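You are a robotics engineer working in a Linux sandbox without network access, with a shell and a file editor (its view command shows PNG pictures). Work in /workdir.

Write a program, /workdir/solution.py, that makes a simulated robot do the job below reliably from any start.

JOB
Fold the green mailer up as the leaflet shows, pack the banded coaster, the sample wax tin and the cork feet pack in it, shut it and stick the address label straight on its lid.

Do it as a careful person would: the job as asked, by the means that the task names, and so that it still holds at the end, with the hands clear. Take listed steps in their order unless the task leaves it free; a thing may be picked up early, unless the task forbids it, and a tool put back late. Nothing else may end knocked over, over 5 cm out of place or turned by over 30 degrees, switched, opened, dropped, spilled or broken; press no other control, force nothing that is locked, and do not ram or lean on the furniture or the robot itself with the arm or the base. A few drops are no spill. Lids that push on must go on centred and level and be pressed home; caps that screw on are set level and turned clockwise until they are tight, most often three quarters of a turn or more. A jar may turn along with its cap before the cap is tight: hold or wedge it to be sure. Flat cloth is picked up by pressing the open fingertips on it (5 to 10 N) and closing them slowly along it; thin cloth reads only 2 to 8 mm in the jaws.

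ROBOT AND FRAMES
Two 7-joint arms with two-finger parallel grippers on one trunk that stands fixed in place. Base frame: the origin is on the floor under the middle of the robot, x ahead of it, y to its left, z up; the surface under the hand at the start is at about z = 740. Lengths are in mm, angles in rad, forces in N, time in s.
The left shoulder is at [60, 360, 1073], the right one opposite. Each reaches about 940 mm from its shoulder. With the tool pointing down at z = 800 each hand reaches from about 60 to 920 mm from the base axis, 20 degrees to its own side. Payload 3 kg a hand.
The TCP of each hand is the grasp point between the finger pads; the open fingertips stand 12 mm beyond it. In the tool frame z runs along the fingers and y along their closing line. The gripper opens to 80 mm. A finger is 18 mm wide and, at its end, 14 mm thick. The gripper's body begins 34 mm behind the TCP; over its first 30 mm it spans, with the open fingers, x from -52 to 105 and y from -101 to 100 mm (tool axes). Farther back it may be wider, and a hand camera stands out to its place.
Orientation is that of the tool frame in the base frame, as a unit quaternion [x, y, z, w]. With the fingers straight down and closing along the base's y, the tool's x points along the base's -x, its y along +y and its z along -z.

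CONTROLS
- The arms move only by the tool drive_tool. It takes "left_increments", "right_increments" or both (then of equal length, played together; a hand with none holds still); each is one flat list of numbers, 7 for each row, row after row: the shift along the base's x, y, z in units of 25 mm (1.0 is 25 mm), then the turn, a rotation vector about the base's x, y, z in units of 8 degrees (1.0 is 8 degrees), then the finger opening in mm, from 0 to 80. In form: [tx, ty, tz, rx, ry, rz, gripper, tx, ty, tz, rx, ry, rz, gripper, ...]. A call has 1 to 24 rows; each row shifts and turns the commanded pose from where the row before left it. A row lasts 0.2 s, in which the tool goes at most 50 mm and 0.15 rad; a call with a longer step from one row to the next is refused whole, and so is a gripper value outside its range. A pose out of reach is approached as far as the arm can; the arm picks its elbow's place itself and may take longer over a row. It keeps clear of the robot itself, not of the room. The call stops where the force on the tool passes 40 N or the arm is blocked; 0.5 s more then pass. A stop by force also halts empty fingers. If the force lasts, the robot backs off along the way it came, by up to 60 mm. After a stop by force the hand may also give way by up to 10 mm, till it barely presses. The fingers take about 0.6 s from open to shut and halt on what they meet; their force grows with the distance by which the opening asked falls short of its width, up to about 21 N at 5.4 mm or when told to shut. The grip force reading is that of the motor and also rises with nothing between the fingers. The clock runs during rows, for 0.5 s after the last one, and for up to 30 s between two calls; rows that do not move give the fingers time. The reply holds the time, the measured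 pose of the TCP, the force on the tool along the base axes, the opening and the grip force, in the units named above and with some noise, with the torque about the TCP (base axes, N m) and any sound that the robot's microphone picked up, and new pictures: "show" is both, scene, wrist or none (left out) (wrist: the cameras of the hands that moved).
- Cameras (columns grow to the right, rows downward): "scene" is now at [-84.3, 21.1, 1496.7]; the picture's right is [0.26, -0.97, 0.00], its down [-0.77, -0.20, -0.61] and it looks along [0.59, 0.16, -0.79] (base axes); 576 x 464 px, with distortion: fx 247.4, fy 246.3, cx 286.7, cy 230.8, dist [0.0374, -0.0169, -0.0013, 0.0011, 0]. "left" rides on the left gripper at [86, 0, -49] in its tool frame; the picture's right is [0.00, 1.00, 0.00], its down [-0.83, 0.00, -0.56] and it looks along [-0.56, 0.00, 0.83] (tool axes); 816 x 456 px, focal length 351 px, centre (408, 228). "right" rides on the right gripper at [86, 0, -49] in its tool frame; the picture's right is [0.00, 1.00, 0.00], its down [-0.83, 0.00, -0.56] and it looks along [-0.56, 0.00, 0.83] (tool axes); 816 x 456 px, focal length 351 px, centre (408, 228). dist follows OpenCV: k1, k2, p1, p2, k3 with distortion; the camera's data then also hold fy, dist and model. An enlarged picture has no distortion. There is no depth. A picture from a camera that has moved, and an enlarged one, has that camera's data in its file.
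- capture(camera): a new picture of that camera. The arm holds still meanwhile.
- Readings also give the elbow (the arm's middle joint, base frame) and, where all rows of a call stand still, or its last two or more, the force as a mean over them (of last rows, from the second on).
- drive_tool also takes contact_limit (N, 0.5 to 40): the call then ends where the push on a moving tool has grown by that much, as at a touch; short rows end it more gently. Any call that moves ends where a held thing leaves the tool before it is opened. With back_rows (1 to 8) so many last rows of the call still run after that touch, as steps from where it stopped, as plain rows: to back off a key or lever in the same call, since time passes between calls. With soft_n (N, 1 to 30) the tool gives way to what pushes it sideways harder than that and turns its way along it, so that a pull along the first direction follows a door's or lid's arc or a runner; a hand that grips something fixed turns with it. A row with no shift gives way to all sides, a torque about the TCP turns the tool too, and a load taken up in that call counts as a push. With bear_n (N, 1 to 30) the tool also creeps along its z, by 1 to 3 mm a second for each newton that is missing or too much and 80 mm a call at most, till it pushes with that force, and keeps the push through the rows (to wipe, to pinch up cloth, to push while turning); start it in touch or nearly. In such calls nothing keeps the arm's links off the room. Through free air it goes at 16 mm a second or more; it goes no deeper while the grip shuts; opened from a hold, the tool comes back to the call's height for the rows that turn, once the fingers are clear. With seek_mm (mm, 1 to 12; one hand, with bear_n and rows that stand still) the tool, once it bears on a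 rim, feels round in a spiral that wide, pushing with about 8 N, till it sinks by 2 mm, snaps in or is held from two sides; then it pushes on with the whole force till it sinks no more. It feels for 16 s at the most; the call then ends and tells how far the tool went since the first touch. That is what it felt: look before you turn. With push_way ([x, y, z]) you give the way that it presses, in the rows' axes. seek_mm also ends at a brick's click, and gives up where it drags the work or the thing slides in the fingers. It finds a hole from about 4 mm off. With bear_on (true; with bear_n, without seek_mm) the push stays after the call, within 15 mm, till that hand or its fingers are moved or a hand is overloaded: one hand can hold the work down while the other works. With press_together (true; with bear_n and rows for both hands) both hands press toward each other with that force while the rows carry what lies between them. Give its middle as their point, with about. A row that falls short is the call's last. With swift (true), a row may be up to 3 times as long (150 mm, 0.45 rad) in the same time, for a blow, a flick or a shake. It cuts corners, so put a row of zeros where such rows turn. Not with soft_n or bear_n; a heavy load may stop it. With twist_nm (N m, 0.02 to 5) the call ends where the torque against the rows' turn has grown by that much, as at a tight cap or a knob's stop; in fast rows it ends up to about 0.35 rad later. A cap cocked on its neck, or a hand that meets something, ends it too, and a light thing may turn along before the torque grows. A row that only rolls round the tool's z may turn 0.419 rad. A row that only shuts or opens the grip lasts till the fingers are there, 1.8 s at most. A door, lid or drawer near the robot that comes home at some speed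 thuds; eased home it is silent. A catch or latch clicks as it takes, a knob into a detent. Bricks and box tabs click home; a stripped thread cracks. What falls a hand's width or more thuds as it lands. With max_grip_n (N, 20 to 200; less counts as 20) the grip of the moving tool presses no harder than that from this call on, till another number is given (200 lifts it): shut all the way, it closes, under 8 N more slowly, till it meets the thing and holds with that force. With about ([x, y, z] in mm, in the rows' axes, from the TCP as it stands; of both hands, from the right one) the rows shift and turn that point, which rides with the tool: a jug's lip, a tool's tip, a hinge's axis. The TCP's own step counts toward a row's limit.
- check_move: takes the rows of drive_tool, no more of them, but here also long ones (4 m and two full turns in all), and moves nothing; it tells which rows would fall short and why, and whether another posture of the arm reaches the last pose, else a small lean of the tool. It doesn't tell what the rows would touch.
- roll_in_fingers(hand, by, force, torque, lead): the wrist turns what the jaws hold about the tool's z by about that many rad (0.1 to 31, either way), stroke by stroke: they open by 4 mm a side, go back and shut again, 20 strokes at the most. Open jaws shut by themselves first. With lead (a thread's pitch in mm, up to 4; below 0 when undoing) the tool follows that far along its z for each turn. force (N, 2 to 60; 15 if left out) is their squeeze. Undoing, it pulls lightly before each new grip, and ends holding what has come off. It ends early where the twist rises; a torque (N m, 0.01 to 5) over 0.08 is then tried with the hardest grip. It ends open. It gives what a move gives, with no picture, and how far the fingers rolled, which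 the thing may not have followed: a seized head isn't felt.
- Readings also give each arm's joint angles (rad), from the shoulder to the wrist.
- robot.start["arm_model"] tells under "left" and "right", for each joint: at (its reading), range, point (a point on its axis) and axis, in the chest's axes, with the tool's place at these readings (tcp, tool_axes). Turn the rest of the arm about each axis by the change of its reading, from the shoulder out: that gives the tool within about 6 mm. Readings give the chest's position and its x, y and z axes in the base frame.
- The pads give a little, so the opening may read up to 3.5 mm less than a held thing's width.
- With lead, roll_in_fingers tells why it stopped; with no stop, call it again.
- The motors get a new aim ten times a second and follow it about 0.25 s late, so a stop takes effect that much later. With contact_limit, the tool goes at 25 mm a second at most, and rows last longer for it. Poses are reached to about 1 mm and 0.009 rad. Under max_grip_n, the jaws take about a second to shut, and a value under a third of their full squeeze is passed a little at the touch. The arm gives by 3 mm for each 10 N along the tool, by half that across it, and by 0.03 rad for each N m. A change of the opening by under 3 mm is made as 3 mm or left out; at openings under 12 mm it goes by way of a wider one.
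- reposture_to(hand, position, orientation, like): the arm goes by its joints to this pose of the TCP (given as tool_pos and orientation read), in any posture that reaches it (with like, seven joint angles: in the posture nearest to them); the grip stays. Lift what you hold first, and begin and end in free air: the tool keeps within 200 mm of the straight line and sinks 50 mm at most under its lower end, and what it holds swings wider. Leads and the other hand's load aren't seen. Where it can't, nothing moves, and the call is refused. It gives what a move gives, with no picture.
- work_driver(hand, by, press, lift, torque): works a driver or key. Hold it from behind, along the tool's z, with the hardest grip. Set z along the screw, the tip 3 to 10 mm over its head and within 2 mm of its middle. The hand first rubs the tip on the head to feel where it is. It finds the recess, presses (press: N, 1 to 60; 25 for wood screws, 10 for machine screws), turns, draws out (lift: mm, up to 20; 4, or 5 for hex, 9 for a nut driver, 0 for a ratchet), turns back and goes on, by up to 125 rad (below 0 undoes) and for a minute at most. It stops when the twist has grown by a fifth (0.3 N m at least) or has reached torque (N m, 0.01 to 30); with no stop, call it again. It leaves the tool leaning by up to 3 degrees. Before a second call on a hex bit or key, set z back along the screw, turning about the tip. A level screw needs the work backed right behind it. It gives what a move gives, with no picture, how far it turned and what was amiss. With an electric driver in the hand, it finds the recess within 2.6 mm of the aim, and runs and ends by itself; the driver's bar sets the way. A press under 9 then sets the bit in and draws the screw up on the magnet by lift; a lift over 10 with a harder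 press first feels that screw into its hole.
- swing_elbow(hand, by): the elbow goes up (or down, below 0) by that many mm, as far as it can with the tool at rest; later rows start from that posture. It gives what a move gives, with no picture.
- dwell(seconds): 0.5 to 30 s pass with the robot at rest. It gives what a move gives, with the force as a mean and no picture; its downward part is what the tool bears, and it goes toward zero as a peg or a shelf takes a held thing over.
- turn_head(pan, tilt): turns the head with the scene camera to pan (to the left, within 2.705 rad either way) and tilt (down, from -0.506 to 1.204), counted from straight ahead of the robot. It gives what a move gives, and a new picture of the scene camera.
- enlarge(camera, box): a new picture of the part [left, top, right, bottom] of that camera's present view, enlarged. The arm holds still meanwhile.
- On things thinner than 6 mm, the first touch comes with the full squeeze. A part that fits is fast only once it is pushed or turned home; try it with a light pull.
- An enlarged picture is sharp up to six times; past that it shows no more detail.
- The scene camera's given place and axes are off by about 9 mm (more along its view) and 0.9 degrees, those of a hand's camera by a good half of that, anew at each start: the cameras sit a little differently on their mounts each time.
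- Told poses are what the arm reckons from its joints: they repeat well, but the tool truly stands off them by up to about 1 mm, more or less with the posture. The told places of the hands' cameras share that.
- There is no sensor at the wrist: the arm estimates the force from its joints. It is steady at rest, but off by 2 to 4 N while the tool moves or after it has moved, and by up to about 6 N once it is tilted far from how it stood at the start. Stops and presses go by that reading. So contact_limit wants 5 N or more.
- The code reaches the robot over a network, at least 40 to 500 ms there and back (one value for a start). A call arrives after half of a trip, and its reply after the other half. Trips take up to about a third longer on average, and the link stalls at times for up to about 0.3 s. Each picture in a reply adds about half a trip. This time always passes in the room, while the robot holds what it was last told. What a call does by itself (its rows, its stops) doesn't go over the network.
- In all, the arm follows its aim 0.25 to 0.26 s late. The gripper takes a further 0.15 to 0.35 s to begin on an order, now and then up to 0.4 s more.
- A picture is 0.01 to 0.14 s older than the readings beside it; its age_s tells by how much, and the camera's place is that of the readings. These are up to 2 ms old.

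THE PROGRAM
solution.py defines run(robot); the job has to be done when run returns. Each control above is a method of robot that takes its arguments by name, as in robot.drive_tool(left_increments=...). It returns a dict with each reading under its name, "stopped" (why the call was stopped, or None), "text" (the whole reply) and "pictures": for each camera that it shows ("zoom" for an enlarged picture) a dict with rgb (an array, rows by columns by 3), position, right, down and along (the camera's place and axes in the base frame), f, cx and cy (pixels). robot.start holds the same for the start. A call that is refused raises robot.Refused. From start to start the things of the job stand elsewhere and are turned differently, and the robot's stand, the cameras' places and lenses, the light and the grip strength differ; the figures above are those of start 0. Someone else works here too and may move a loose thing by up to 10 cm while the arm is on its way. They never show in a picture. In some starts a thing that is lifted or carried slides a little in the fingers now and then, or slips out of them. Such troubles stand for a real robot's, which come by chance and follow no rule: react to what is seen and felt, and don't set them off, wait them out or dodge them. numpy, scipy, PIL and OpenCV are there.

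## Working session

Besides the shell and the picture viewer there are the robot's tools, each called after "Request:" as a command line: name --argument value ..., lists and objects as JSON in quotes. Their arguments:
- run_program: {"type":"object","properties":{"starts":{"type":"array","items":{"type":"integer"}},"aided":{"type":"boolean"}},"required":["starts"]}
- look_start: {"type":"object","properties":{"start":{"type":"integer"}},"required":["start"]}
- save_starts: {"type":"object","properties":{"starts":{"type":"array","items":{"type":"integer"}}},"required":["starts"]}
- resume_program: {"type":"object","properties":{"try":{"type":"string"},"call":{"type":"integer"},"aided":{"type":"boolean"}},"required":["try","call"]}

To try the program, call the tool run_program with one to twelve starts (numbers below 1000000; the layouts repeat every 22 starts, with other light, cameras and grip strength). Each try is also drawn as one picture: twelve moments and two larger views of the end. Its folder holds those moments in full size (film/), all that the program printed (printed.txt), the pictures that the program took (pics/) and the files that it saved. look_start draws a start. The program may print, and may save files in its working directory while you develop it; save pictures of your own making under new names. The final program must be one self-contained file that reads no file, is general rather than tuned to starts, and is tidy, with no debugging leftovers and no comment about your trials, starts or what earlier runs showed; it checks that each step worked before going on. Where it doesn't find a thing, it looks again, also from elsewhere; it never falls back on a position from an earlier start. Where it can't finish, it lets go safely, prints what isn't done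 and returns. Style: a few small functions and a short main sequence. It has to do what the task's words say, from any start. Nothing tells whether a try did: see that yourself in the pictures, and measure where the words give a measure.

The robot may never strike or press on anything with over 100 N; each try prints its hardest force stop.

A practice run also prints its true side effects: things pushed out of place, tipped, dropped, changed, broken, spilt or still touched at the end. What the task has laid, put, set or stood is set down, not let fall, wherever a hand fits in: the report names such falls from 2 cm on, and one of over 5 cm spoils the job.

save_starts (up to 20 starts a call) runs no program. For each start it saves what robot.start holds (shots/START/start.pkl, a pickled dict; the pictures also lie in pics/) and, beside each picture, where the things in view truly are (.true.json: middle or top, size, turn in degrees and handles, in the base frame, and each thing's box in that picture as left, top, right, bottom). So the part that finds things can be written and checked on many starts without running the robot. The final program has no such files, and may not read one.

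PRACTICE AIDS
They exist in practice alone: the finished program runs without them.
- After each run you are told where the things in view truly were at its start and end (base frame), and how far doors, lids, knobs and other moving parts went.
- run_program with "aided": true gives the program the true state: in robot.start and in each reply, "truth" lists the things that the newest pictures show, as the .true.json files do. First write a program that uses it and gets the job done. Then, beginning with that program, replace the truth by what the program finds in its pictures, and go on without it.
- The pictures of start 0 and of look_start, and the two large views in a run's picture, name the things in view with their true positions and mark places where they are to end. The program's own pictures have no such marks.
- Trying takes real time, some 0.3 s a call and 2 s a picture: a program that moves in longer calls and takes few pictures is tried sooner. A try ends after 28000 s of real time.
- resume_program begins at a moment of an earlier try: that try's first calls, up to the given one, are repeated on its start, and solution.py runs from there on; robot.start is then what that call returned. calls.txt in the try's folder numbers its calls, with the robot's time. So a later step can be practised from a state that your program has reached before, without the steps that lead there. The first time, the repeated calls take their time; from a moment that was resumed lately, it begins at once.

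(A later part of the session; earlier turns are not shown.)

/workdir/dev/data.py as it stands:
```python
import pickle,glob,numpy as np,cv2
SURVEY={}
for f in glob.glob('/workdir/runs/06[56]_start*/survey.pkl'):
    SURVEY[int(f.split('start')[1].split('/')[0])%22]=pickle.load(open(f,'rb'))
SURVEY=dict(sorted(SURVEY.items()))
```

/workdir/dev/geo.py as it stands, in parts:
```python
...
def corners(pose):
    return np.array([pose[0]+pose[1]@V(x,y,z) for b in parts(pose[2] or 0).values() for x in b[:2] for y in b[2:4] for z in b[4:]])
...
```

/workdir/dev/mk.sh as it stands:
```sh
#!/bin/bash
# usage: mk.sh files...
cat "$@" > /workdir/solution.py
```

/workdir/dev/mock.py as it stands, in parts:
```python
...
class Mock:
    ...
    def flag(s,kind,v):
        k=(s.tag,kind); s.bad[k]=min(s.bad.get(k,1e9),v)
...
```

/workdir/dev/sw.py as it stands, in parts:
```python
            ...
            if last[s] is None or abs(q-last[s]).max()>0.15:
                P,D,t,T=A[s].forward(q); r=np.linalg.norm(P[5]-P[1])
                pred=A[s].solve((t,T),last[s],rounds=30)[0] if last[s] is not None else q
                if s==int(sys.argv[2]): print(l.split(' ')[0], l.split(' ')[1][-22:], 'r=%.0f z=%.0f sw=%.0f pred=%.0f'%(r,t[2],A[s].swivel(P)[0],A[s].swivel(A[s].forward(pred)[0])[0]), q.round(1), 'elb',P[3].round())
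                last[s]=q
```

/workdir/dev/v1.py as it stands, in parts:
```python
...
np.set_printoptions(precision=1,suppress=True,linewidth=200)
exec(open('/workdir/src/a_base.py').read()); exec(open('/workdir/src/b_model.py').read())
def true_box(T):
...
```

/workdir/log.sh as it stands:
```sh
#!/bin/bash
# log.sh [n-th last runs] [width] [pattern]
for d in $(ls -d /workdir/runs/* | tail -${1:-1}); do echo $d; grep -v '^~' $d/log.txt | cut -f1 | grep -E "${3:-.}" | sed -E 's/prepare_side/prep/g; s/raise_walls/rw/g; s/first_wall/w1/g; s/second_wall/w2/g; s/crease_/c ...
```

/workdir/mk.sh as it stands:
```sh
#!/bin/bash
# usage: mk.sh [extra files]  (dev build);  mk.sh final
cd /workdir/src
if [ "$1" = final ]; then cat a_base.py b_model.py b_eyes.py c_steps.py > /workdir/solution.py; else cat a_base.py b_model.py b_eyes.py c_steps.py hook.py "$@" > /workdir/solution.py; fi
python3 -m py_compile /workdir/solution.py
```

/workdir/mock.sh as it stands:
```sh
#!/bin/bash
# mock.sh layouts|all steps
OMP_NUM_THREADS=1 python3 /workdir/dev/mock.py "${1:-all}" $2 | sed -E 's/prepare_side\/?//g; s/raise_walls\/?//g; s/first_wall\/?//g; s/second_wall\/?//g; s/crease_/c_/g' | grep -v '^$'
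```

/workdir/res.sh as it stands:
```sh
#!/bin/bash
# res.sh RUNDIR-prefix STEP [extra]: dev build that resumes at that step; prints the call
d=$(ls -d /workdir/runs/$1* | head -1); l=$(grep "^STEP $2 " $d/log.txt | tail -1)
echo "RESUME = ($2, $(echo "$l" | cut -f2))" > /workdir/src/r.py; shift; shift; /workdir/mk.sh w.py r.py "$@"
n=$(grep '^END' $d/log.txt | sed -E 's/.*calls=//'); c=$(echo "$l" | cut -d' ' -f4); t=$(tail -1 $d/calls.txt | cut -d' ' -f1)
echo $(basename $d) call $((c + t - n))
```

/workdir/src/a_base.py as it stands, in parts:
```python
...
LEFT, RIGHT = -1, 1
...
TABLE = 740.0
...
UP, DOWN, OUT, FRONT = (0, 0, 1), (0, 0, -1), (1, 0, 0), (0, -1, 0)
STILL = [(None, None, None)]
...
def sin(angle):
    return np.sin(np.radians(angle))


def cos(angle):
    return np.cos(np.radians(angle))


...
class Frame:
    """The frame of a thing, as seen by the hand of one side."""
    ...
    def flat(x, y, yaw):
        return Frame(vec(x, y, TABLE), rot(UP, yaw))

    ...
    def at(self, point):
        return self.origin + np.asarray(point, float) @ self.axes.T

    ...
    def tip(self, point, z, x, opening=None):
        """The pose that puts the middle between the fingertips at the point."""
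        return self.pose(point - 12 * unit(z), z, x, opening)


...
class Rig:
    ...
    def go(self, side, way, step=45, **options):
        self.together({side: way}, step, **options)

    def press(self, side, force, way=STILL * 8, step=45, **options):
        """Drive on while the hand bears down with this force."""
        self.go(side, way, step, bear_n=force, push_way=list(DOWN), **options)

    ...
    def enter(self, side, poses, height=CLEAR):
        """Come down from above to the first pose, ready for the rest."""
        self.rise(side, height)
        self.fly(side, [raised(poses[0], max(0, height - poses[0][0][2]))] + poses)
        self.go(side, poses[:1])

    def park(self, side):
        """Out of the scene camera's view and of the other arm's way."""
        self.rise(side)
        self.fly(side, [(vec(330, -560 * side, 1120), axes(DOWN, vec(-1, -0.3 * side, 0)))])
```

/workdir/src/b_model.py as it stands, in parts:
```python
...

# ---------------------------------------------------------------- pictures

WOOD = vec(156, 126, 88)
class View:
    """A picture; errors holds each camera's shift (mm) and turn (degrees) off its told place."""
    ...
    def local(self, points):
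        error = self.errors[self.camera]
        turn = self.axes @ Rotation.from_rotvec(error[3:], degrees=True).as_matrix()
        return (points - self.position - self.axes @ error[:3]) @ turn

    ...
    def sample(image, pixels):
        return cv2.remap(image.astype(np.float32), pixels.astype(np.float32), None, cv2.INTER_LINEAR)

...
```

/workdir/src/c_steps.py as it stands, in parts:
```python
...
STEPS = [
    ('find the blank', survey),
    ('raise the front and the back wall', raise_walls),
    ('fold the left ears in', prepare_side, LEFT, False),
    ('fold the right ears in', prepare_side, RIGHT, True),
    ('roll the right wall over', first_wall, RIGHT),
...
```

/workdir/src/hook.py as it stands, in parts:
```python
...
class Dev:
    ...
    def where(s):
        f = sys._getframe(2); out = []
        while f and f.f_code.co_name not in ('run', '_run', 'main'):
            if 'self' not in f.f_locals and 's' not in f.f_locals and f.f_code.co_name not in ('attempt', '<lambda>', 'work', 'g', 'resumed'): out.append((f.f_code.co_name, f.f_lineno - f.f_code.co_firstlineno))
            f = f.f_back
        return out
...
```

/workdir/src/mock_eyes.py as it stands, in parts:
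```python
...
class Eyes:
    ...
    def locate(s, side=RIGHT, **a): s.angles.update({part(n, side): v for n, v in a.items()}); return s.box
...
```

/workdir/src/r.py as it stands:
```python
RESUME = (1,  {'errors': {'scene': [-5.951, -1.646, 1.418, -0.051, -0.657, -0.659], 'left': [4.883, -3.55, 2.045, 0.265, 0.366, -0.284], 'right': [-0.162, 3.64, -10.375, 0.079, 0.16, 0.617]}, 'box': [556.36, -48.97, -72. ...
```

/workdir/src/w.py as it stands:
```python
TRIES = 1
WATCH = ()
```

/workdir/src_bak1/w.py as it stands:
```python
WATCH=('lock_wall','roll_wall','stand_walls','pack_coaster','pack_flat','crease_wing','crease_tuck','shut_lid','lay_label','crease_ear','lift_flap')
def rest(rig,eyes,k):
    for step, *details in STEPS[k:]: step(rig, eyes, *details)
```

```bash
cd /workdir; cat dev/mock.py; cat dev/lay.py; cat dev/look.py; ./log.sh 4 190 | head -120
```

```text
"""dry run: python3 dev/mock.py layouts [file]; reports reach, arm gaps and clutter"""
import sys,io,os,numpy as np,contextlib,traceback
sys.path.insert(0,'/workdir/dev')
from arm import *
from data import SURVEY
def rz(d): return Rot.from_euler('z',d,degrees=True).as_matrix()
def solid(t,tent=False):
    a,b,c=t['size']; z0,z1=t['foot_top_z']
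    g=np.array([(x,y,z) for x in np.linspace(-a/2,a/2,int(a/12)+2) for y in np.linspace(-b/2,b/2,int(b/12)+2) for z in np.linspace(0,z1-z0,int((z1-z0)/12)+2)])
    if tent: g=g[abs(abs(g[:,1])-(b/2)*(1-g[:,2]/c))<7]
    else: g=g[(abs(g[:,0])>a/2-1)|(abs(g[:,1])>b/2-1)|(g[:,2]>z1-z0-1)]
    return g@rz(t['yaw']).T+np.array([*t['centre'][:2],z0])
def parts(w):
    return {'f+':(-9,9,w/2,w/2+14,-10,12),'f-':(-9,9,-w/2-14,-w/2,-10,12),'F+':(-10,10,w/2,w/2+24,-36,-10),'F-':(-10,10,-w/2-24,-w/2,-36,-10),
       'body':(-23,23,-101,101,-60,-35),'Body':(-31,31,-101,101,-103,-60),'block':(-53,-30,-17,17,-86,-47),'cam':(30,110,-15,15,-88,-49)}
for _m in MOD.values(): _m['rng']=_m['rng']+[0.08,-0.08]
def mn(h,p,R,q,n=12):
    q=np.array(q,float); m=MOD[h]
    for it in range(n):
        P,A,t,T=fk(h,q); e=np.r_[(p-t)/300,Rot.from_matrix(R@T.T).as_rotvec()]
        if np.linalg.norm(e)<1e-4: break
        J=np.vstack([np.cross(A,t-P).T/300,A.T]); d=J.T@np.linalg.solve(J@J.T+1e-4*np.eye(6),e)
        out=(q+d<m['rng'][:,0])|(q+d>m['rng'][:,1])
        if out.any(): J[:,out]=0; d=J.T@np.linalg.solve(J@J.T+1e-3*np.eye(6),e)
        q=np.clip(q+d*min(1,0.3/max(1e-9,abs(d).max())),*m['rng'].T)
    return q,np.linalg.norm(e)*300
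class Refused(Exception): pass
class Mock:
    Refused=Refused; mock=True
    def __init__(s,k):
        S=SURVEY[k]; s.k=k; s.T={n:dict(t,name=n) for n,t in S['things'].items()}; s.st=S['start']; s.tag='start'; s.bad={}; s.t=0; s.n=0
        s.q={h:np.array(s.st[h+'_joint angles']) for h in MOD}; s.cmd={h:fk(h,s.q[h])[2:] for h in MOD}; s.w={h:80. for h in MOD}
        T=s.T; s.C={'leaf':solid(T['mailer leaflet'],True),'feed':solid(T['label feeder']),'stand':solid(T['coaster stand']),'coas':solid(dict(T['coaster stand'],size=[14,96,99],foot_top_z=[740,839])),
          'tin':solid(T['sample wax tin']),'cork':solid(T['cork feet pack']),'label':solid(T['address label'])}
        s.start=dict(s.reply(),arm_model=AM)
    def reply(s,**kw):
        r={'stopped':None,'text':'','time':s.t,'chest position':[0,0,1073],'chest axes':np.eye(3).tolist(),'truth':list(s.T.values()),'head pan, tilt':[0,0.9],'pictures':{},**kw}; s.n+=1
        for h,q in s.q.items():
            P,A,t,T=fk(h,q); r.update({h+'_tool_pos':t.tolist(),h+'_orientation':Rot.from_matrix(T).as_quat().tolist(),h+'_contact_force':[0,0,0],h+'_moment':[0,0,0],h+'_grip_width':s.width(h),h+'_grasp_force':0,h+'_joint angles':q.round(3).tolist()})
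        return r
    def width(s,h):
        f=sys._getframe()
        while f:
            L=f.f_locals
            if h=='left' and s.w[h]==0 and f.f_code.co_filename=='solution.py' and 'name' in L and 'width' in L:
                s.C.pop(L['name'][:4],None); return L['width']-1
            f=f.f_back
        return 71.6 if s.w[h]==70 else max(s.w[h],2.5)
    def flag(s,kind,v):
        k=(s.tag,kind); s.bad[k]=min(s.bad.get(k,1e9),v)
    def check(s,hands):
        g=gap(s.q['left'],s.q['right'])[0]
        if g[0]<5: s.flag('gap:'+g[1]+'/'+g[2],g[0])
        for h in hands:
            q=s.q[h]; P,A,t,T=fk(h,q); K=caps(h,q); m=np.minimum(q-MOD[h]['rng'][:,0],MOD[h]['rng'][:,1]-q)
            if m.min()<0.03 and s.driving: s.flag(h[0]+':j%d'%(m.argmin()+1),m.min())
            sv=np.linalg.svd(np.vstack([np.cross(A,t-P).T/300,A.T]))[1][-1]
            if sv<0.13 and s.driving: s.flag(h[0]+':sing',sv)
            B=np.array(list(parts(s.w[h]).values()),float); names=list(parts(0))
            low=min(min(a[2],b[2])-r for n,(a,b,r) in K.items() if n not in('body','cam','fing','base'))
            low=min(low,min((t+T@[x,y,z])[2] for b in B[4:] for x in b[:2] for y in b[2:4] for z in b[4:]))
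            own=min((segd(*K[a][:2],*K[b][:2])-K[a][2]-K[b][2],a+'/'+b) for a in ('base','sh','upper') for b in ('wrist','l6','l7','body','cam'))
            if own[0]<5: s.flag(h[0]+':own '+own[1],own[0])
            if low<745: s.flag(h[0]+':table',low-740)
            for n,X in s.C.items():
                if np.linalg.norm(X.mean(0)-t)>650: continue
                L=(X-t)@T; d=np.maximum(B[:,None,::2]-L,L-B[:,None,1::2]); d=(np.linalg.norm(np.maximum(d,0),axis=2)+np.minimum(d.max(2),0)).min(1); best=(d.min(),names[d.argmin()])
                for c in ('elbow','fore','bulge','wrist','l6','l7'):
                    a,b,r=K[c]; u=np.clip((X-a)@(b-a)/((b-a)@(b-a)),0,1)[:,None]; best=min(best,(np.linalg.norm(X-a-u*(b-a),axis=1).min()-r,c))
                if best[0]<10 and not (best[1][0] in 'fF' and best[1]!='fore' and ('pick' in s.tag or 'take_label' in s.tag)): s.flag(h[0]+':'+n+'/'+best[1],best[0])
    def drive_tool(s,left_increments=None,right_increments=None,**kw):
        s.driving=True; R={h:np.reshape(x,(-1,7)) for h,x in (('left',left_increments),('right',right_increments)) if x}; n=max(map(len,R.values())); assert n<=24
        for i in range(n):
            for h,rows in R.items():
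                r=rows[i]; p,Q=s.cmd[h]; assert np.linalg.norm(r[:3])<=2.001 and np.linalg.norm(r[3:6])*np.radians(8)<=0.1501 and 0<=r[6]<=80
                s.cmd[h]=p+25*r[:3],Rot.from_rotvec(np.radians(8*r[3:6])).as_matrix()@Q; s.w[h]=r[6]
                s.q[h],e=mn(h,*s.cmd[h],s.q[h])
                if e>2: s.flag(h[0]+':MISS',-e)
            if any(abs(rows[i][:6]).max()>0 for rows in R.values()) and (i%2 or i==n-1): s.check(R)
        s.t+=0.2*n+0.5
        return s.reply(**({'heard':'click, click'} if 'bear_n' in kw else {}))
    def reposture_to(s,hand,position,orientation,like):
        s.driving=False; R=Rot.from_quat(orientation).as_matrix(); q,e=mn(hand,np.array(position),R,like,40); q0=s.q[hand]; p0=fk(hand,q0)[2]; p=np.array(position)
        if e>2: raise Refused('no posture')
        for u in np.linspace(0,1,12)[1:]:
            s.q[hand]=q0+(q-q0)*u; t=fk(hand,s.q[hand])[2]; (t[2]>min(p[2],p0[2])-60 and s.check([hand])); a=np.clip((t-p0)@(p-p0)/max(1,(p-p0)@(p-p0)),0,1); off=np.linalg.norm(t-p0-a*(p-p0))
            if off>300: s.flag(hand[0]+':swing',-off)
            if t[2]<min(p[2],p0[2])-150 and s.n>4: s.flag(hand[0]+':sink',t[2]-min(p[2],p0[2]))
        s.cmd[hand]=p,R; s.t+=3; return s.reply()
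    def dwell(s,seconds): s.t+=seconds; return s.reply()
    def turn_head(s,pan,tilt): return s.capture('scene')
    def pic(s): return dict(rgb=np.zeros((8,8,3),np.uint8),position=np.array([0,0,1500.]),right=np.array([0,-1,0.]),down=np.array([-1,0,0.]),along=np.array([0,0,-1.]),f=250,cx=200,cy=200)
    def capture(s,camera): return s.reply(pictures={camera:s.pic()})
    def enlarge(s,camera,box): return s.reply(pictures={'zoom':s.pic()})
def one(k,src,steps):
    m=Mock(k if isinstance(k,int) else 2); ns={}; err=''; m.steps=steps
    if not isinstance(k,int): m.T['green mailer']=dict(centre=k[:2],yaw=k[2]); m.C={}
    try: exec(compile(src,'solution.py','exec'),ns); ns['run'](m)
    except Exception: err=traceback.format_exc()[-500:]
    by={}
    for (tag,kind),v in m.bad.items():
        if tag[0].isdigit(): by.setdefault(tag,[]).append('%s %.*f'%(kind,2*(':j' in kind or 'sing' in kind),v))
    return 'L%s '%(k,)+'; '.join('%s> %s'%(t,', '.join(v)) for t,v in by.items())+('\n'+err if err else '')
if __name__=='__main__':
    import multiprocessing as mp
    ks=list(SURVEY) if sys.argv[1]=='all' else eval('['+sys.argv[1]+']'); src=''.join(open('/workdir/src/'+f).read() for f in ('a_base.py','b_model.py','b_eyes.py','c_steps.py','mock_eyes.py'))
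    steps=eval('['+sys.argv[2]+']') if len(sys.argv)>2 else range(1,20)
    with mp.Pool(2) as P:
        for r in P.starmap(one,[(k,src,steps) for k in ks]): print(r)
import json,numpy as np,cv2,pickle
from PIL import Image
tiles=[]
for i in range(12):
    d=json.load(open(f'shots/{i}/pics/000_scene.true.json'))
    T={t['name']:t for t in d['things']}
    m=T['green mailer']; a=np.radians(m['yaw']); M=np.array([[np.cos(a),-np.sin(a)],[np.sin(a),np.cos(a)]]); c=np.array(m['centre'][:2])
    s=pickle.load(open(f'shots/{i}/start.pkl','rb')); p=s['pictures']['scene']
    U,Vv=np.meshgrid(np.arange(-600,600,2.5),np.arange(480,-420,-2.5))
    X=np.stack([c[0]+M[0,0]*U+M[0,1]*Vv,c[1]+M[1,0]*U+M[1,1]*Vv,np.full_like(U,740)],-1)-np.array(p['position'])
    z=X@np.array(p['along']); x=X@np.array(p['right'])/z; y=X@np.array(p['down'])/z
    k=p.get('dist',[0]*5); r=x*x+y*y; f=1+k[0]*r+k[1]*r*r
    im=cv2.remap(p['rgb'],(x*f*p['f']+p['cx']).astype('f4'),(y*f*p['f']+p['cy']).astype('f4'),cv2.INTER_CUBIC)
    px=lambda q:(int((q[0]+600)/2.5),int((480-q[1])/2.5))
    for y0 in (360,-360): cv2.circle(im,px(M.T@(np.array([60,y0])-c)),5,(255,0,0),-1)
    out=[]
    for n in ('banded coaster','sample wax tin','cork feet pack','address label'):
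        q=M.T@(np.array(T[n]['centre'][:2])-c); out.append(q.round()); cv2.circle(im,px(q),3,(0,0,255),-1)
    print(i,*out, T['coaster stand']['yaw']-m['yaw'])
    cv2.putText(im,str(i),(5,25),0,0.8,(255,255,0),2); tiles.append(im)
Image.fromarray(np.vstack([np.hstack(tiles[k:k+4]) for k in (0,4,8)])).save('pics/lay.png')
"""look.py RUN call,call,... [cols width]: pictures of logged looks"""
from vdata import *
import sys
V=views(sys.argv[1]+'*'); cs=[int(c) for c in sys.argv[2].split(',')]; ims=[];tx=[]
for x in V:
    if x['call'] in cs:
        for c,p in x['pics']: ims.append(dec(p)['rgb']); tx.append('%d %s'%(x['call'],c))
sheet(ims,int(sys.argv[3]) if len(sys.argv)>3 else 3,int(sys.argv[4]) if len(sys.argv)>4 else 600,texts=tx)
/workdir/runs/124_start0
STEP 0 call 7 t=16 survey 
@32 survey locate at [489.55, 184.24, -64.03] err [ 5.2 20.3 -0. ] mis 0 
STEP 1 call 33 t=57 rw 
@37 rw locate at [468.69, 180.1, -63.66] err [-0.6 -0.1 -0.1] mis 0 
#69 NOTE rw/roll_over:6 ['stopped (right hand): the force on the tool passed its limit at 40 N (the readings are from after the stop); the commanded pose is now the measured one']
#74 NOTE rw/roll_over:19 ['stopped in row 13 (left hand): the held thing left the tool; the commanded pose is now the measured one']
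#74 rw/roll_over:19 | BW=85 FW=106 | [537, 215, 805] -64.0 85 L [ 1 -2  3] 0.0 R [0 2 0] 0.0 
SNAG 77 a move was stopped: stopped in row 13 (left hand): the held thing left the tool; the commanded pose is now the measured one | BW=85 FW=106 | [537, 215, 805] -64.0 85 L [ 1 -2  3] 0.0
END t=134 calls=78
/workdir/runs/124_start10
STEP 0 call 5 t=15 survey 
@30 survey locate at [554.76, -67.16, -73.2] err [17.8 -7.1 -1.2] mis 0 
STEP 1 call 31 t=52 rw 
@35 rw locate at [556.07, -49.09, -72.31] err [ 0.8 -0.4 -0.1] mis 0 
#78 NOTE rw/roll_over:23 ['stopped in row 2 (left hand): the held thing left the tool; the commanded pose is now the measured one']
#78 rw/roll_over:23 | BW=19 FW=72 | [626, -25, 744] -74.0 2 L [-1 -2 -1] 0.0 R [2 0 1] 0.0 
SNAG 81 a move was stopped: stopped in row 2 (left hand): the held thing left the tool; the commanded pose is now the measured one | BW=19 FW=72 | [629, -24, 762] -74.0 19 L [-1 -2 -1] 0.0 R
END t=132 calls=82
/workdir/runs/124_start6
STEP 0 call 4 t=14 survey 
@29 survey locate at [405.85, 77.01, -110.05] err [ 1.7 -4.8 -0.1] mis 320 
STEP 1 call 30 t=50 rw 
@34 rw locate at [410.29, 76.35, -110.14] err [ 0.7 -0.1 -0.1] mis 0 
@81 rw locate at [410.44, 72.3, -110.71] err [ 0.9 -0.3  0.3] mis 0 FW=62 BW=64 
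STEP 2 call 82 t=153 prep 
@86 prep locate at [411.46, 71.06, -110.63] err [ 0.9  0.8 -0.1] mis 0 FW77 BW63 
@106 prep locate at [414.91, 68.76, -110.14] err [ 1.2  0.3 -0.1] mis 0 FW=61 BW=63 
STEP 3 call 107 t=211 prep 
@111 prep locate at [417.29, 69.45, -110.29] err [ 1.5 -0.2  0.1] mis 0 FW77 BW63 LFE86 
#143 NOTE prep:15 ['left hand out of reach, approached as far as the arm can: row 2 (row 2: joint 5, 6 at its end (1 is at the shoulder); short by 8.0 mm and 0.0 rad)']
@144 prep locate at [389.22, 82.33, -110.06] err [ 0.9 -0.5 -0.1] mis 201 FW=63 BW=66 
SNAG 146 the outer is not folded far enough |  | [390, 83, 741] -110.0 0 L [-1  1 -1] 36.3 R [1 2 0] 0.0
END t=292 calls=147
/workdir/runs/125_start10
STEP 1 call 1 t=53 rw 
@5 rw locate at [556.07, -49.1, -72.32] err [ 0.8 -0.4 -0.1] mis 0 
#9 rw/pin:1 |  | [556, -48, 742] -72.0 0 L [ 1 -1  1] 69.9 R [ 1 -2  1] 0.0 
#11 rw/pin:2 |  | [556, -48, 742] -72.0 0 L [ 1 -1  1] 69.9 R [  2 -12  27] 0.0 
#37 rw/scoop_edge:9 | BW=36 FW=40 | [572, -42, 780] -73.0 36 L [  0 -10  -1] 4.9 R [-2  4 25] 0.0 
#41 rw/pin:1 | BW=31 FW=21 L=6 | [594, -36, 786] -74.0 36 L [ 3  3 -7] 2.6 R [ -1 -16  29] 0.0 
#43 rw/pin:2 | BW=31 FW=21 L=6 | [594, -36, 786] -74.0 37 L [ 3  3 -7] 2.6 R [ -1 -14  25] 0.0 
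#45 rw/roll_over:3 | BW=59 FW=32 ROW=2 | [607, -33, 797] -75.0 59 L [  4 -10 -11] 3.8 R [-4 10 27] 0.0 
#47 rw/roll_over:5 | FW=27 | [629, -26, 805] -73.0 53 L [ 0 -3 -1] 2.6 R [ 0 -2 -2] 0.0 
#49 rw/roll_over:6 | BW=46 FW=27 | [630, -25, 806] -73.0 53 L [ 1 -1 -2] 2.6 R [ 0 -3 -4] 0.0 
#52 rw/roll_over:7 | BW=48 FW=39 | [599, -35, 804] -72.0 55 L [ 1 -1  0] 2.6 R [2 0 0] 0.0 
#55 rw/roll_over:8 | BW=48 FW=46 | [603, -33, 791] -72.0 49 L [ 1 -3  3] 2.6 R [2 1 0] 0.0 
#58 rw/roll_over:10 | BW=53 FW=108 | [652, -17, 793] -74.0 53 L [ 0 -7  7] 8.7 R [2 1 0] 0.0 
#60 rw/roll_over:19 | BW=52 FW=113 | [652, -17, 793] -74.0 53 L [ 0 -9 10] 8.7 R [1 1 0] 0.0 
#62 rw/roll_over:23 | BW=21 FW=70 | [570, -42, 761] -72.0 17 L [ 1 -1 -3] 2.3 R [1 0 0] 0.0 
#64 NOTE rw/roll_over:23 ['stopped in row 5 (left hand): the force on the tool passed its limit at 40 N (the readings are from after the stop); the commanded pose is now the measured one']
#64 rw/roll_over:23 | BW=20 FW=88 | [563, -44, 742] -72.0 0 L [ 0  0 -1] 2.3 R [1 0 0] 0.0 
SNAG 67 a move was stopped: stopped in row 5 (left hand): the force on the tool passed its limit at 40 N (the readings are from after the stop); the commanded pose is now the measured one | 
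END t=139 calls=68
```

```bash
cd /workdir; cat runs/115_start2/log.txt | grep -v '^~' | cut -f1 | cut -c1-170 | head -5; ls runs | tr '\n' ' ' | cut -c1-3000; ls runs/124_start10 runs/124_start10/film
```

```text
STEP 4 call 1 t=285 first_wall 
@9 first_wall/stand_walls locate at [495.99, 59.3, -98.93] err [-1.4 -1.2 -0.2] mis 0 FW66 BW92 LFE85 LBE=89 LOW=8 RFE86 RBE90 ROW38 
@17 first_wall locate at [497.31, 59.33, -98.67] err [-1.7 -1.1  0.1] mis 1976 FW86 BW=90 LFE85 LBE89 LOW8 RFE=87 RBE=87 ROW=37 
@26 first_wall locate at [496.91, 57.66, -99.18] err [-0.2 -2.4 -0.5] mis 1 FW85 BW=86 LFE85 LBE89 LOW8 RFE89(84) RBE=82 ROW86 RWT6(0) RIW5(0) 
#30 first_wall/roll_wall:2 | BW=91 FW=85 LBE=89 LFE=85 LOW=8 RFE=89 RIW=45 ROW=87 RWT=86 | [500, 58, 741] -99.0 0 L [ 0 -1 11] 76.2 R [-2  0  1] 52.4 
002_start1 003_start1 004_start1 005_start2 006_start1 007_start1 008_start1 009_start1 010_start1 011_start1 012_start1 013_start1 014_start1 015_start1 016_start1 017_start1 018_start1 019_start1 020_start1 021_start1 022_start1 023_start1 024_start1 025_start1 026_start1 027_start1 028_start1 029_start0 029_start1 029_start5 030_start1 031_start1 032_start1 033_start1 034_start1 035_start1 036_start1 037_start1 038_start1 039_start1 040_start1 041_start1 042_start1 043_start1 044_start1 045_start1 046_start1 047_start1 048_start1 049_start1 050_start1 051_start1 052_start1 053_start1 054_start1 055_start1 056_start1 057_start1 058_start1 059_start1 060_start1 060_start10 061_start1 062_start1 063_start1 064_start1 065_start5 066_start0 066_start11 066_start2 066_start23 066_start25 066_start28 066_start30 066_start32 066_start4 066_start7 066_start9 067_start1 068_start1 069_start1 070_start1 071_start1 072_start1 073_start1 074_start1 075_start1 076_start1 077_start1 078_start1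 079_start1 080_start1 081_start1 082_start1 083_start1 084_start1 085_start1 086_start1 087_start1 088_start1 089_start1 090_start1 091_start1 092_start1 093_start1 094_start1 095_start1 096_start1 097_start1 098_start1 099_start1 100_start1 101_start1 102_start1 102_start9 103_start1 104_start1 105_start1 106_start1 107_start1 108_start1 109_start1 110_start2 111_start2 112_start2 113_start2 114_start2 115_start2 116_start2 117_start2 118_start2 119_start0 119_start6 120_start6 121_start6 122_start6 123_start0 123_start10 123_start6 124_start0 124_start10 124_start6 125_start10 
runs/124_start10:
calls.txt
film
film.png
log.txt
pics
printed.txt
solution.py
views.pkl
z01.png
z02.png

runs/124_start10/film:
00_0s.png
01_14s.png
02_20s.png
03_40s.png
04_52s.png
05_64s.png
06_75s.png
07_88s.png
08_99s.png
09_118s.png
10_132s.png
11_133s.png
```

View /workdir/pics/lay.png

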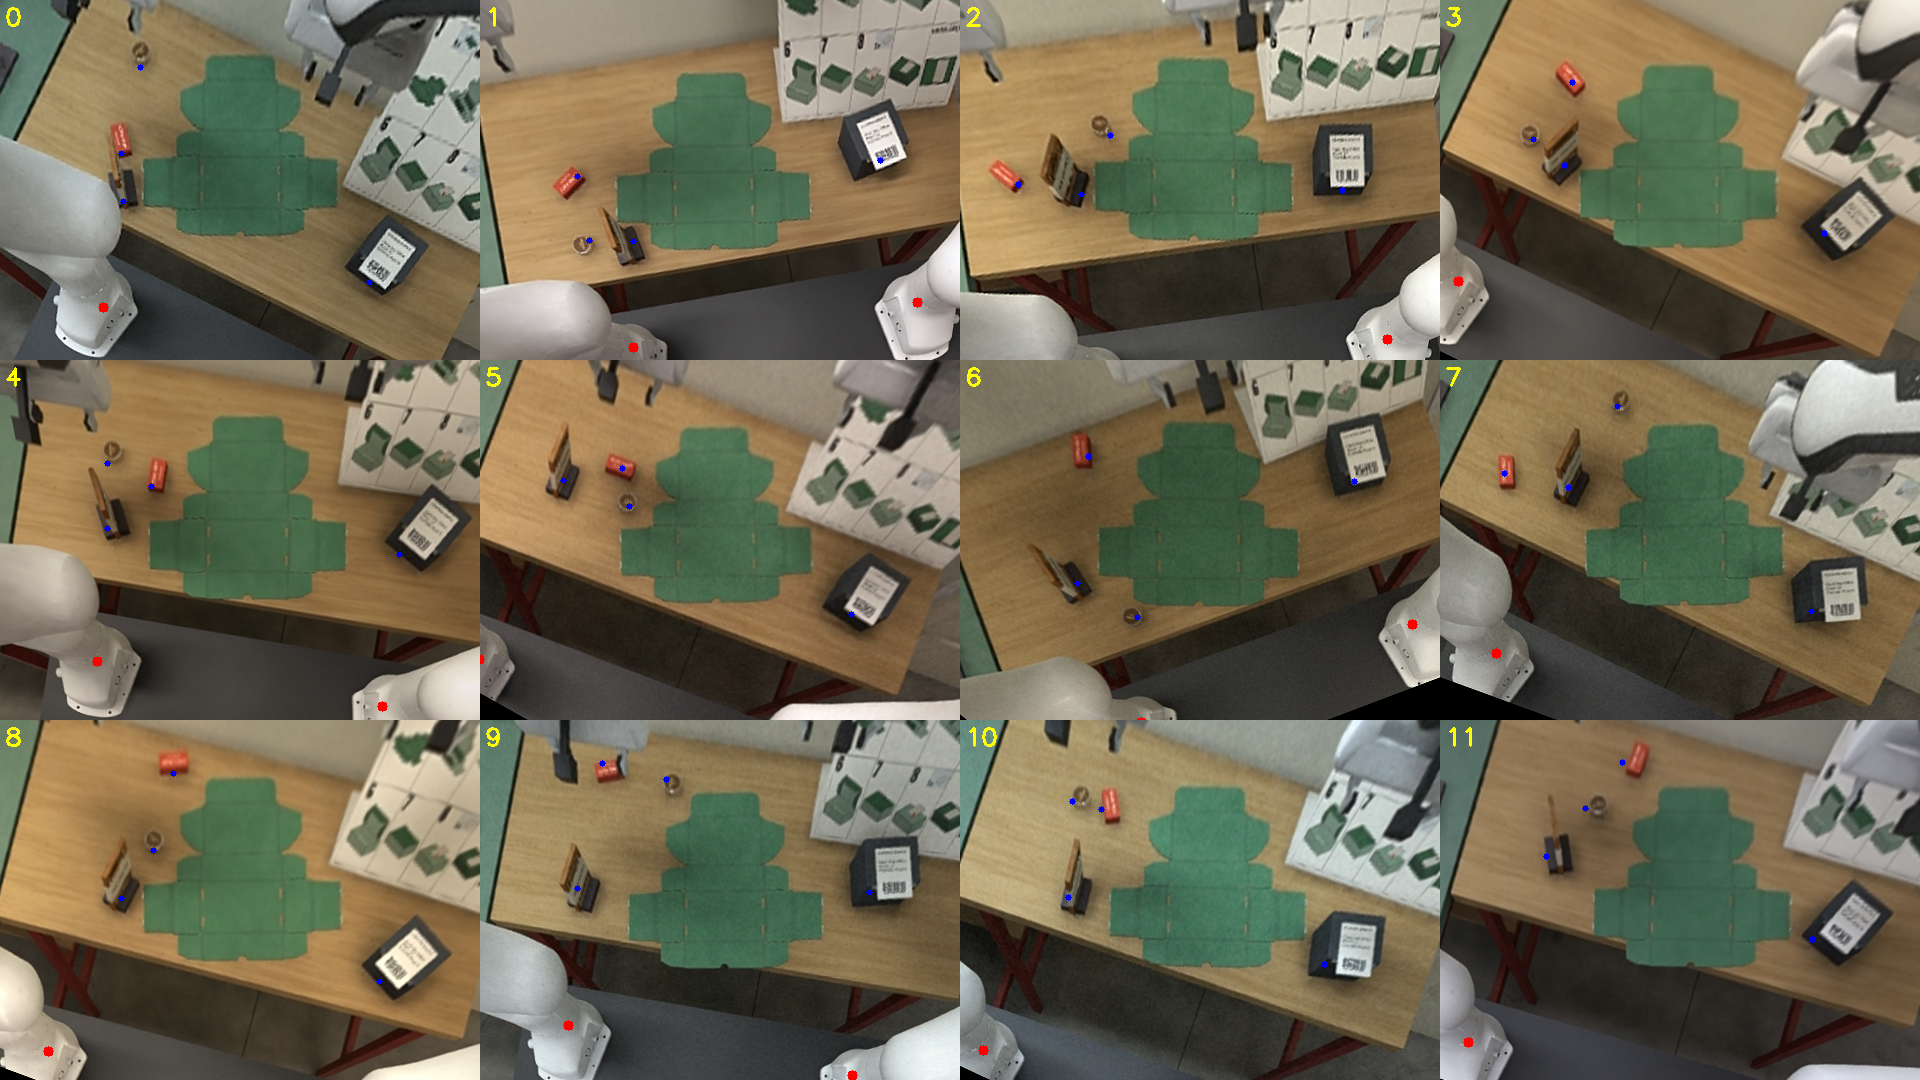

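```bash
cd /workdir; cat > src/t.py <<'E'
def square(rig, eyes):
    box = eyes.box
    def pose(b, h=0): return b.tip((0, 60, 2.9 + h), DOWN, FRONT, 80)
    rig.enter(RIGHT, [pose(box, 12), pose(box)])
    rig.go(RIGHT, [pose(box, 3)], 10)
    for force, goal in ((8, Frame.flat(540, -20, -90)), (20, Frame.flat(556, -48, -72))):
        rig.press(RIGHT, force)
        rig.press(RIGHT, force, [pose(goal, 3)] + STILL * 2, 8, turn=0.05)
        rig.aim[RIGHT] = rig.pose(RIGHT)
        rig.go(RIGHT, [pose(goal, 3)], 10)
    rig.park(RIGHT)
    eyes.locate()
STEPS[1:] = [('x', square)]
WATCH = ('square',)
E
./res.sh 124_start10 1 t.py
```

```text
124_start10 call 31
```

Request:
resume_program --try "124_start10" --call 31 --aided true

```text
start 10: the program ran to its end; ended at 72 s after 19 calls; force stops 1, the hardest at 40 N; side effects: pk box is still touched; picture: runs/126_start10/film.png
truly, at the start (base frame, mm): green mailer middle [556.0, -48.0, 741.0], turned -72.0 degrees; banded coaster middle [490.0, 275.0, 791.0], turned -90.0 degrees; green mailer inside top [560.0, -47.0, 743.0], turned -72.0 degrees; sample wax tin middle [720.0, 340.0, 748.0], turned 175.0 degrees; cork feet pack middle [725.0, 265.0, 748.0], turned -153.0 degrees; address label middle [527.0, -386.0, 815.0], turned -78.0 degrees; coaster stand middle [490.0, 275.0, 748.0], turned -84.0 degrees; green mailer left inner wall middle [492.0, 152.0, 741.0], turned to 0.0 degrees (shut 90.0, open 0.0); green mailer right front ear middle [504.0, -200.0, 741.0], turned to -0.0 degrees (shut 90.0, open 0.0); green mailer left wall top middle [503.0, 117.0, 741.0], turned to 0.0 degrees (shut 90.0, open 0.0); label feeder middle [552.0, -380.0, 777.0], turned -78.0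 degrees; green mailer right outer wall middle [598.0, -179.0, 741.0], turned to 0.0 degrees (shut 90.0, open 0.0); green mailer right wall top middle [609.0, -214.0, 741.0], turned to 0.0 degrees (shut 90.0, open 0.0); green mailer right inner wall middle [620.0, -248.0, 741.0], turned to 0.0 degrees (shut 90.0, open 0.0); green mailer left outer wall middle [515.0, 82.0, 741.0], turned to 0.0 degrees (shut 90.0, open 0.0); green mailer left back ear middle [609.0, 104.0, 741.0], turned to 0.0 degrees (shut 90.0, open 0.0)
truly, at the end (base frame, mm): green mailer middle [563.0, -47.0, 741.0], turned -70.0 degrees; banded coaster middle [490.0, 275.0, 791.0], turned -90.0 degrees; green mailer inside top [567.0, -46.0, 743.0], turned -70.0 degrees; sample wax tin middle [720.0, 340.0, 748.0], turned 175.0 degrees; cork feet pack middle [725.0, 265.0, 748.0], turned -153.0 degrees; address label middle [527.0, -386.0, 815.0], turned -78.0 degrees; green mailer back wall middle [655.0, -13.0, 742.0], turned to 0.0 degrees (shut 90.0, open 0.0); green mailer left back ear middle [609.0, 107.0, 742.0], turned to 0.0 degrees (shut 90.0, open 0.0); green mailer right back ear middle [698.0, -134.0, 742.0], turned to 0.0 degrees (shut 90.0, open 0.0); green mailer lid middle [745.0, 20.0, 742.0], turned to -0.0 degrees (shut 90.0, open 0.0); green mailer left outer wall middle [516.0, 82.0, 742.0], turned to 0.2 degrees (shut 90.0, open 0.0); green mailer front wall middle [472.0, -81.0, 742.0], turned to 0.1 degrees (shut 90.0, open 0.0); green mailer right outer wall middle [611.0, -175.0, 742.0], turned to 0.0 degrees (shut 90.0, open 0.0); green mailer left wall top middle [503.0, 116.0, 742.0], turned to -0.0 degrees (shut 90.0, open 0.0); green mailer left lid wing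 middle [705.0, 130.0, 742.0], turned to 0.1 degrees (shut 90.0, open 0.0); green mailer right wall top middle [623.0, -210.0, 742.0], turned to -0.0 degrees (shut 90.0, open 0.0)
truly, parts that move: green mailer left inner wall turns from 90 (shut) to 0 (open) degrees: 0 at the start, 0 to 0 on the way, 0 at the end; green mailer right front ear turns from 90 (shut) to 0 (open) degrees: -0 at the start, -0 to -0 on the way, -0 at the end; green mailer left wall top turns from 90 (shut) to 0 (open) degrees: 0 at the start, 0 to 0 on the way, -0 at the end; green mailer right outer wall turns from 90 (shut) to 0 (open) degrees: 0 at the start, 0 to 0 on the way, 0 at the end; green mailer right wall top turns from 90 (shut) to 0 (open) degrees: 0 at the start, 0 to 0 on the way, -0 at the end; green mailer right inner wall turns from 90 (shut) to 0 (open) degrees: 0 at the start, 0 to 0 on the way, 0 at the end; green mailer left outer wall turns from 90 (shut) to 0 (open) degrees: 0 at the start, 0 to 0.2 on the way, 0.2 at the end; green mailer left back ear turns from 90 (shut) to 0 (open) degrees: 0 at the start, 0 to 0 on the way, 0 at the end
```

```bash
cd /workdir; ./log.sh 1 220; cat runs/126_start10/calls.txt | tail -22 | cut -c1-250
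```

```text
/workdir/runs/126_start10
STEP 1 call 1 t=53 square 
#3 square:3 |  | [556, -48, 741] -72.0 0 L [-2 -2 -1] 80.0 R [ 0 -1  1] 80.0 
#5 square:4 |  | [556, -48, 741] -72.0 0 L [-1 -2 -1] 80.0 R [-1  0  1] 80.0 
#7 square:6 |  | [557, -48, 741] -72.0 0 L [-1 -2 -1] 80.0 R [-3 -2  8] 80.0 
#9 square:7 |  | [553, -43, 741] -74.0 0 L [-2 -2  0] 80.0 R [ 4 -3  9] 79.8 
#11 square:9 |  | [553, -43, 741] -74.0 0 L [-2 -2  0] 80.0 R [1 0 2] 80.0 
#13 square:6 |  | [553, -43, 741] -74.0 0 L [-2 -2 -1] 80.0 R [-4 -4 19] 80.0 
#15 NOTE square:7 ['stopped in row 9 (right hand): the force on the tool passed its limit at 40 N (the readings are from after the stop); the commanded pose is now the measured one']
#15 square:7 |  | [563, -47, 741] -70.0 0 L [ 1 -1  0] 80.0 R [-1 -2  1] 80.0 
SNAG 18 a move was stopped: stopped in row 9 (right hand): the force on the tool passed its limit at 40 N (the readings are from after the stop); the commanded pose is now the measured one |  | [563, -47, 741] -70.0 0 L 
END t=71 calls=19
29 48.9 s drive_tool
30 52.0 s reposture_to
31 52.1 s enlarge
32 53.3 s turn_head
33 57.5 s reposture_to
34 59.5 s drive_tool
35 59.5 s capture
36 60.4 s drive_tool
37 60.5 s capture
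38 62.7 s drive_tool
39 62.8 s capture
40 65.2 s drive_tool
41 65.3 s capture
42 66.2 s drive_tool
43 66.3 s capture
44 68.5 s drive_tool
45 68.6 s capture
46 70.9 s drive_tool
47 71.0 s capture
48 71.1 s enlarge
49 71.5 s capture
50 71.6 s enlarge
```

```bash
cd /workdir; python3 - <<'E'
s=open('dev/mock.py').read()
s=s.replace("            B=np.array(list(parts","            r=np.linalg.norm(P[5]-P[1])\n            if r<315 and s.driving: s.flag(h[0]+':r',r)\n            B=np.array(list(parts")
open('dev/mock.py','w').write(s)
E
time ./mock.sh "(400,50,-90),(430,50,-90),(460,50,-90),(490,50,-90),(460,150,-90),(490,150,-90),(460,-60,-90),(520,-100,-90),(560,-40,-90),(560,60,-90)" 2,3,4,5 | cut -c1-900
```

```text
L(400, 50, -90) 2.c_ears:15> l:r 289; 3.hold_front:2> l:r 277; 3.hold_front:3> l:r 287; 3.tip_up:1> l:r 296; 3.lift_flap:7> r:r 311; 3.lift_flap:8> r:r 308; 3.lift_flap:10> l:r 296, r:r 314; 3.:8> r:r 307; 3.:12> l:r 310; 3.free_front:2> l:r 277; 3.:15> l:r 282; 4.stand_walls:9> l:r 273; 4.stand_walls:11> l:r 278; 4.stand_walls:12> l:r 292; 4.:7> r:r 310; 4.:8> r:r 315; 4.:15> l:r 282; 4.:18> l:r 284; 5.lift_flap:7> l:r 303; 5.lift_flap:8> l:r 292; 5.lift_flap:10> l:r 292
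L(430, 50, -90) 2.c_ears:15> l:r 312; 3.hold_front:2> l:r 296; 3.hold_front:3> l:r 307; 3.free_front:2> l:r 297; 3.:15> l:r 301; 4.stand_walls:9> l:r 294; 4.stand_walls:11> l:r 300; 4.stand_walls:12> l:r 313; 4.:15> l:r 304; 4.:18> l:r 305; 5.lift_flap:8> l:r 314; 5.lift_flap:10> l:r 314
L(460, 50, -90) 
L(490, 50, -90) 
L(460, 150, -90) 2.c_ears:14> l:r 315; 2.c_ears:15> l:r 289; 3.hold_front:2> l:r 259; 3.hold_front:3> l:r 275; 3.tip_up:1> l:r 308; 3.lift_flap:10> l:r 308; 3.:12> l:r 302; 3.free_front:2> l:r 261; 3.:15> l:r 263; 4.stand_walls:9> l:r 266; 4.stand_walls:11> l:r 275; 4.stand_walls:12> l:r 291; 4.:15> l:r 280; 4.:18> l:r 278
L(490, 150, -90) 3.hold_front:2> l:r 286; 3.hold_front:3> l:r 300; 3.free_front:2> l:r 287; 3.:15> l:r 289; 4.stand_walls:9> l:r 294; 4.stand_walls:11> l:r 302; 4.:15> l:r 307; 4.:18> l:r 305
L(460, -60, -90) 2.hold_front:2> r:r 311; 2.c_ears:14> l:sink -171; 2.free_front:2> r:r 311; 2.:15> r:r 315
L(520, -100, -90) 
L(560, -40, -90) 
L(560, 60, -90) 
real	0m50.683s
user	1m22.502s
sys	0m0.297s
```

```bash
cd /workdir; cp -r src src_bak2; python3 - <<'E'
s=open('src/b_model.py').read()
s=s.replace('''# ---------------------------------------------------------------- pictures
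''','''# ---------------------------------------------------------------- room on the table

CELL = 4
GRID = np.dstack([*np.mgrid[100:1000:CELL, -700:700:CELL], np.full((225, 350), TABLE)])
FLAT_OUTLINE = [(-160, -130), (-160, -66), (-243, -66), (-243, 66), (-160, 66), (-160, 115), (-150, 229), (-75, 315),
                (75, 315), (150, 229), (165, 170), (243, 115), (243, -66), (160, -66), (160, -130)]
BAND_OUTLINE = [(-160, -100), (-243, -66), (-243, 66), (-160, 100), (-100, 230),
                (100, 230), (160, 115), (250, 80), (250, -66), (160, -100)]


def best_place(room, box, outline, before):
    """A place square to the robot and handy for both arms, with room for the outline there and on the way."""
    def crowding(corners, share):
        points = np.vstack([np.linspace(a, b, 8) for a, b in zip(corners, corners[1:])])
        x, y, yaw = (start + share * (options - start))[:, None].T
        rows = (x + points[:, :1] * cos(yaw) - points[:, 1:] * sin(yaw) - GRID[0, 0, 0]) / CELL
        columns = (y + points[:, :1] * sin(yaw) + points[:, 1:] * cos(yaw) - GRID[0, 0, 1]) / CELL
        gap = View.sample(room, np.dstack([columns, rows])).min(0)
        return (np.maximum(0, 40 - gap) / 25) ** 2 + (np.maximum(0, 14 - gap) / 3) ** 2

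    start = np.r_[box.origin[:2], box.yaw]
    options = np.mgrid[-10:131:10, -140:141:10, -102:-65:3].reshape(3, -1).T + start * (1, 1, 0)
    cost = crowding(outline, 1) + (crowding(before, 0.33) + crowding(before, 0.67)) / 2
    cost += ((options[:, 2] + 90) / 7) ** 2 + (np.linalg.norm((options - start)[:, :2], axis=1) / 150) ** 2
    for shoulder in ((60, 360), (60, -360)):
        reach = np.linalg.norm(options[:, :2] - shoulder, axis=1)
        cost += (np.maximum(0, 520 - reach) / 25) ** 2 + (np.maximum(0, reach - 620) / 30) ** 2
    return Frame.flat(*options[cost.argmin()])


# ---------------------------------------------------------------- pictures
''')
open('src/b_model.py','w').write(s)
E
cat > dev/pp.py <<'E'
"""planner on truth maps"""
import sys; sys.path.insert(0,'/workdir/dev')
from data import SURVEY
import json
exec(''.join(open('/workdir/src/'+f).read() for f in ('a_base.py','b_model.py')))
from PIL import Image
def truth_room(T, skip=()):
    free=np.ones(GRID.shape[:2],np.uint8)
    for n in ('mailer leaflet','label feeder','coaster stand','sample wax tin','cork feet pack'):
        if n in skip: continue
        t=T[n]; L=Frame.flat(*t['centre'][:2],t['yaw']).local(GRID); a,b=t['size'][:2]
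        if n=='coaster stand': b=95
        free[(np.hypot(L[...,0],L[...,1])<23) if 'tin' in n else (abs(L[...,0])<a/2)&(abs(L[...,1])<b/2)]=0
    t=T['mailer leaflet']; free[GRID[...,0]>t['centre'][0]+125]=0
    return CELL*(cv2.distanceTransform(free,cv2.DIST_L2,5)-cv2.distanceTransform(1-free,cv2.DIST_L2,5))
def draw(room,items):
    im=np.dstack([np.uint8(np.where(room>0,220,90))]*3).copy()
    for b,o,c in items:
        p=(b.at(np.c_[o,np.zeros(len(o))])[:,:2]-GRID[0,0,:2])/CELL
        cv2.polylines(im,[np.int32(p[:,::-1]*8)],True,c,1,shift=3)
    return im[::-1,::-1]
if __name__=='__main__':
    tiles=[]
    for k,S in SURVEY.items():
        T=S['things']; m=T['green mailer']; box=Frame.flat(*m['centre'][:2],m['yaw']); room=truth_room(T)
        A=best_place(room,box,FLAT_OUTLINE,FLAT_OUTLINE); B=best_place(room,A,BAND_OUTLINE,BAND_OUTLINE)
        f=lambda b:'(%d,%d,%d)'%(*b.origin[:2],round(b.yaw))
        print(k,f(box),f(A),f(B), T['mailer leaflet']['centre'], T['mailer leaflet']['yaw'])
        tiles.append(draw(room,[(box,FLAT_OUTLINE,(0,160,0)),(A,FLAT_OUTLINE,(255,0,0)),(B,BAND_OUTLINE,(0,0,255))]))
    Image.fromarray(np.vstack([np.hstack(tiles[k:k+4]) for k in (0,4,8)])).save('/workdir/pics/pp.png')
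E
python3 dev/pp.py; cat dev/data.py | head -30
```

```text
0 (469,180,-64) (469,190,-84) (459,130,-96) [672.0, -260.0, 873.0] -90.0
1 (410,85,-99) (440,95,-99) (460,65,-96) [650.0, -335.0, 873.0] -94.0
2 (491,54,-98) (481,54,-99) (491,34,-93) [722.0, -357.0, 873.0] -90.0
3 (497,-46,-65) (487,-66,-87) (497,-76,-90) [782.0, -448.0, 873.0] -90.0
4 (387,52,-81) (397,32,-90) (417,12,-87) [673.0, -351.0, 873.0] -88.0
5 (527,-107,-69) (517,-7,-96) (507,-47,-90) [782.0, -448.0, 873.0] -90.0
6 (411,77,-110) (451,87,-102) (441,37,-93) [665.0, -352.0, 873.0] -87.0
7 (489,59,-64) (479,99,-99) (489,69,-90) [763.0, -297.0, 873.0] -88.0
8 (521,-11,-75) (511,-1,-90) (501,-31,-90) [757.0, -406.0, 873.0] -93.0
9 (404,36,-80) (444,36,-87) (464,36,-90) [732.0, -348.0, 873.0] -90.0
10 (556,-48,-72) (546,-8,-93) (556,-28,-90) [832.0, -398.0, 873.0] -90.0
11 (512,-67,-75) (502,-47,-90) (502,-47,-90) [829.0, -447.0, 873.0] -90.0
import pickle,glob,numpy as np,cv2
SURVEY={}
for f in glob.glob('/workdir/runs/06[56]_start*/survey.pkl'):
    SURVEY[int(f.split('start')[1].split('/')[0])%22]=pickle.load(open(f,'rb'))
SURVEY=dict(sorted(SURVEY.items()))
```

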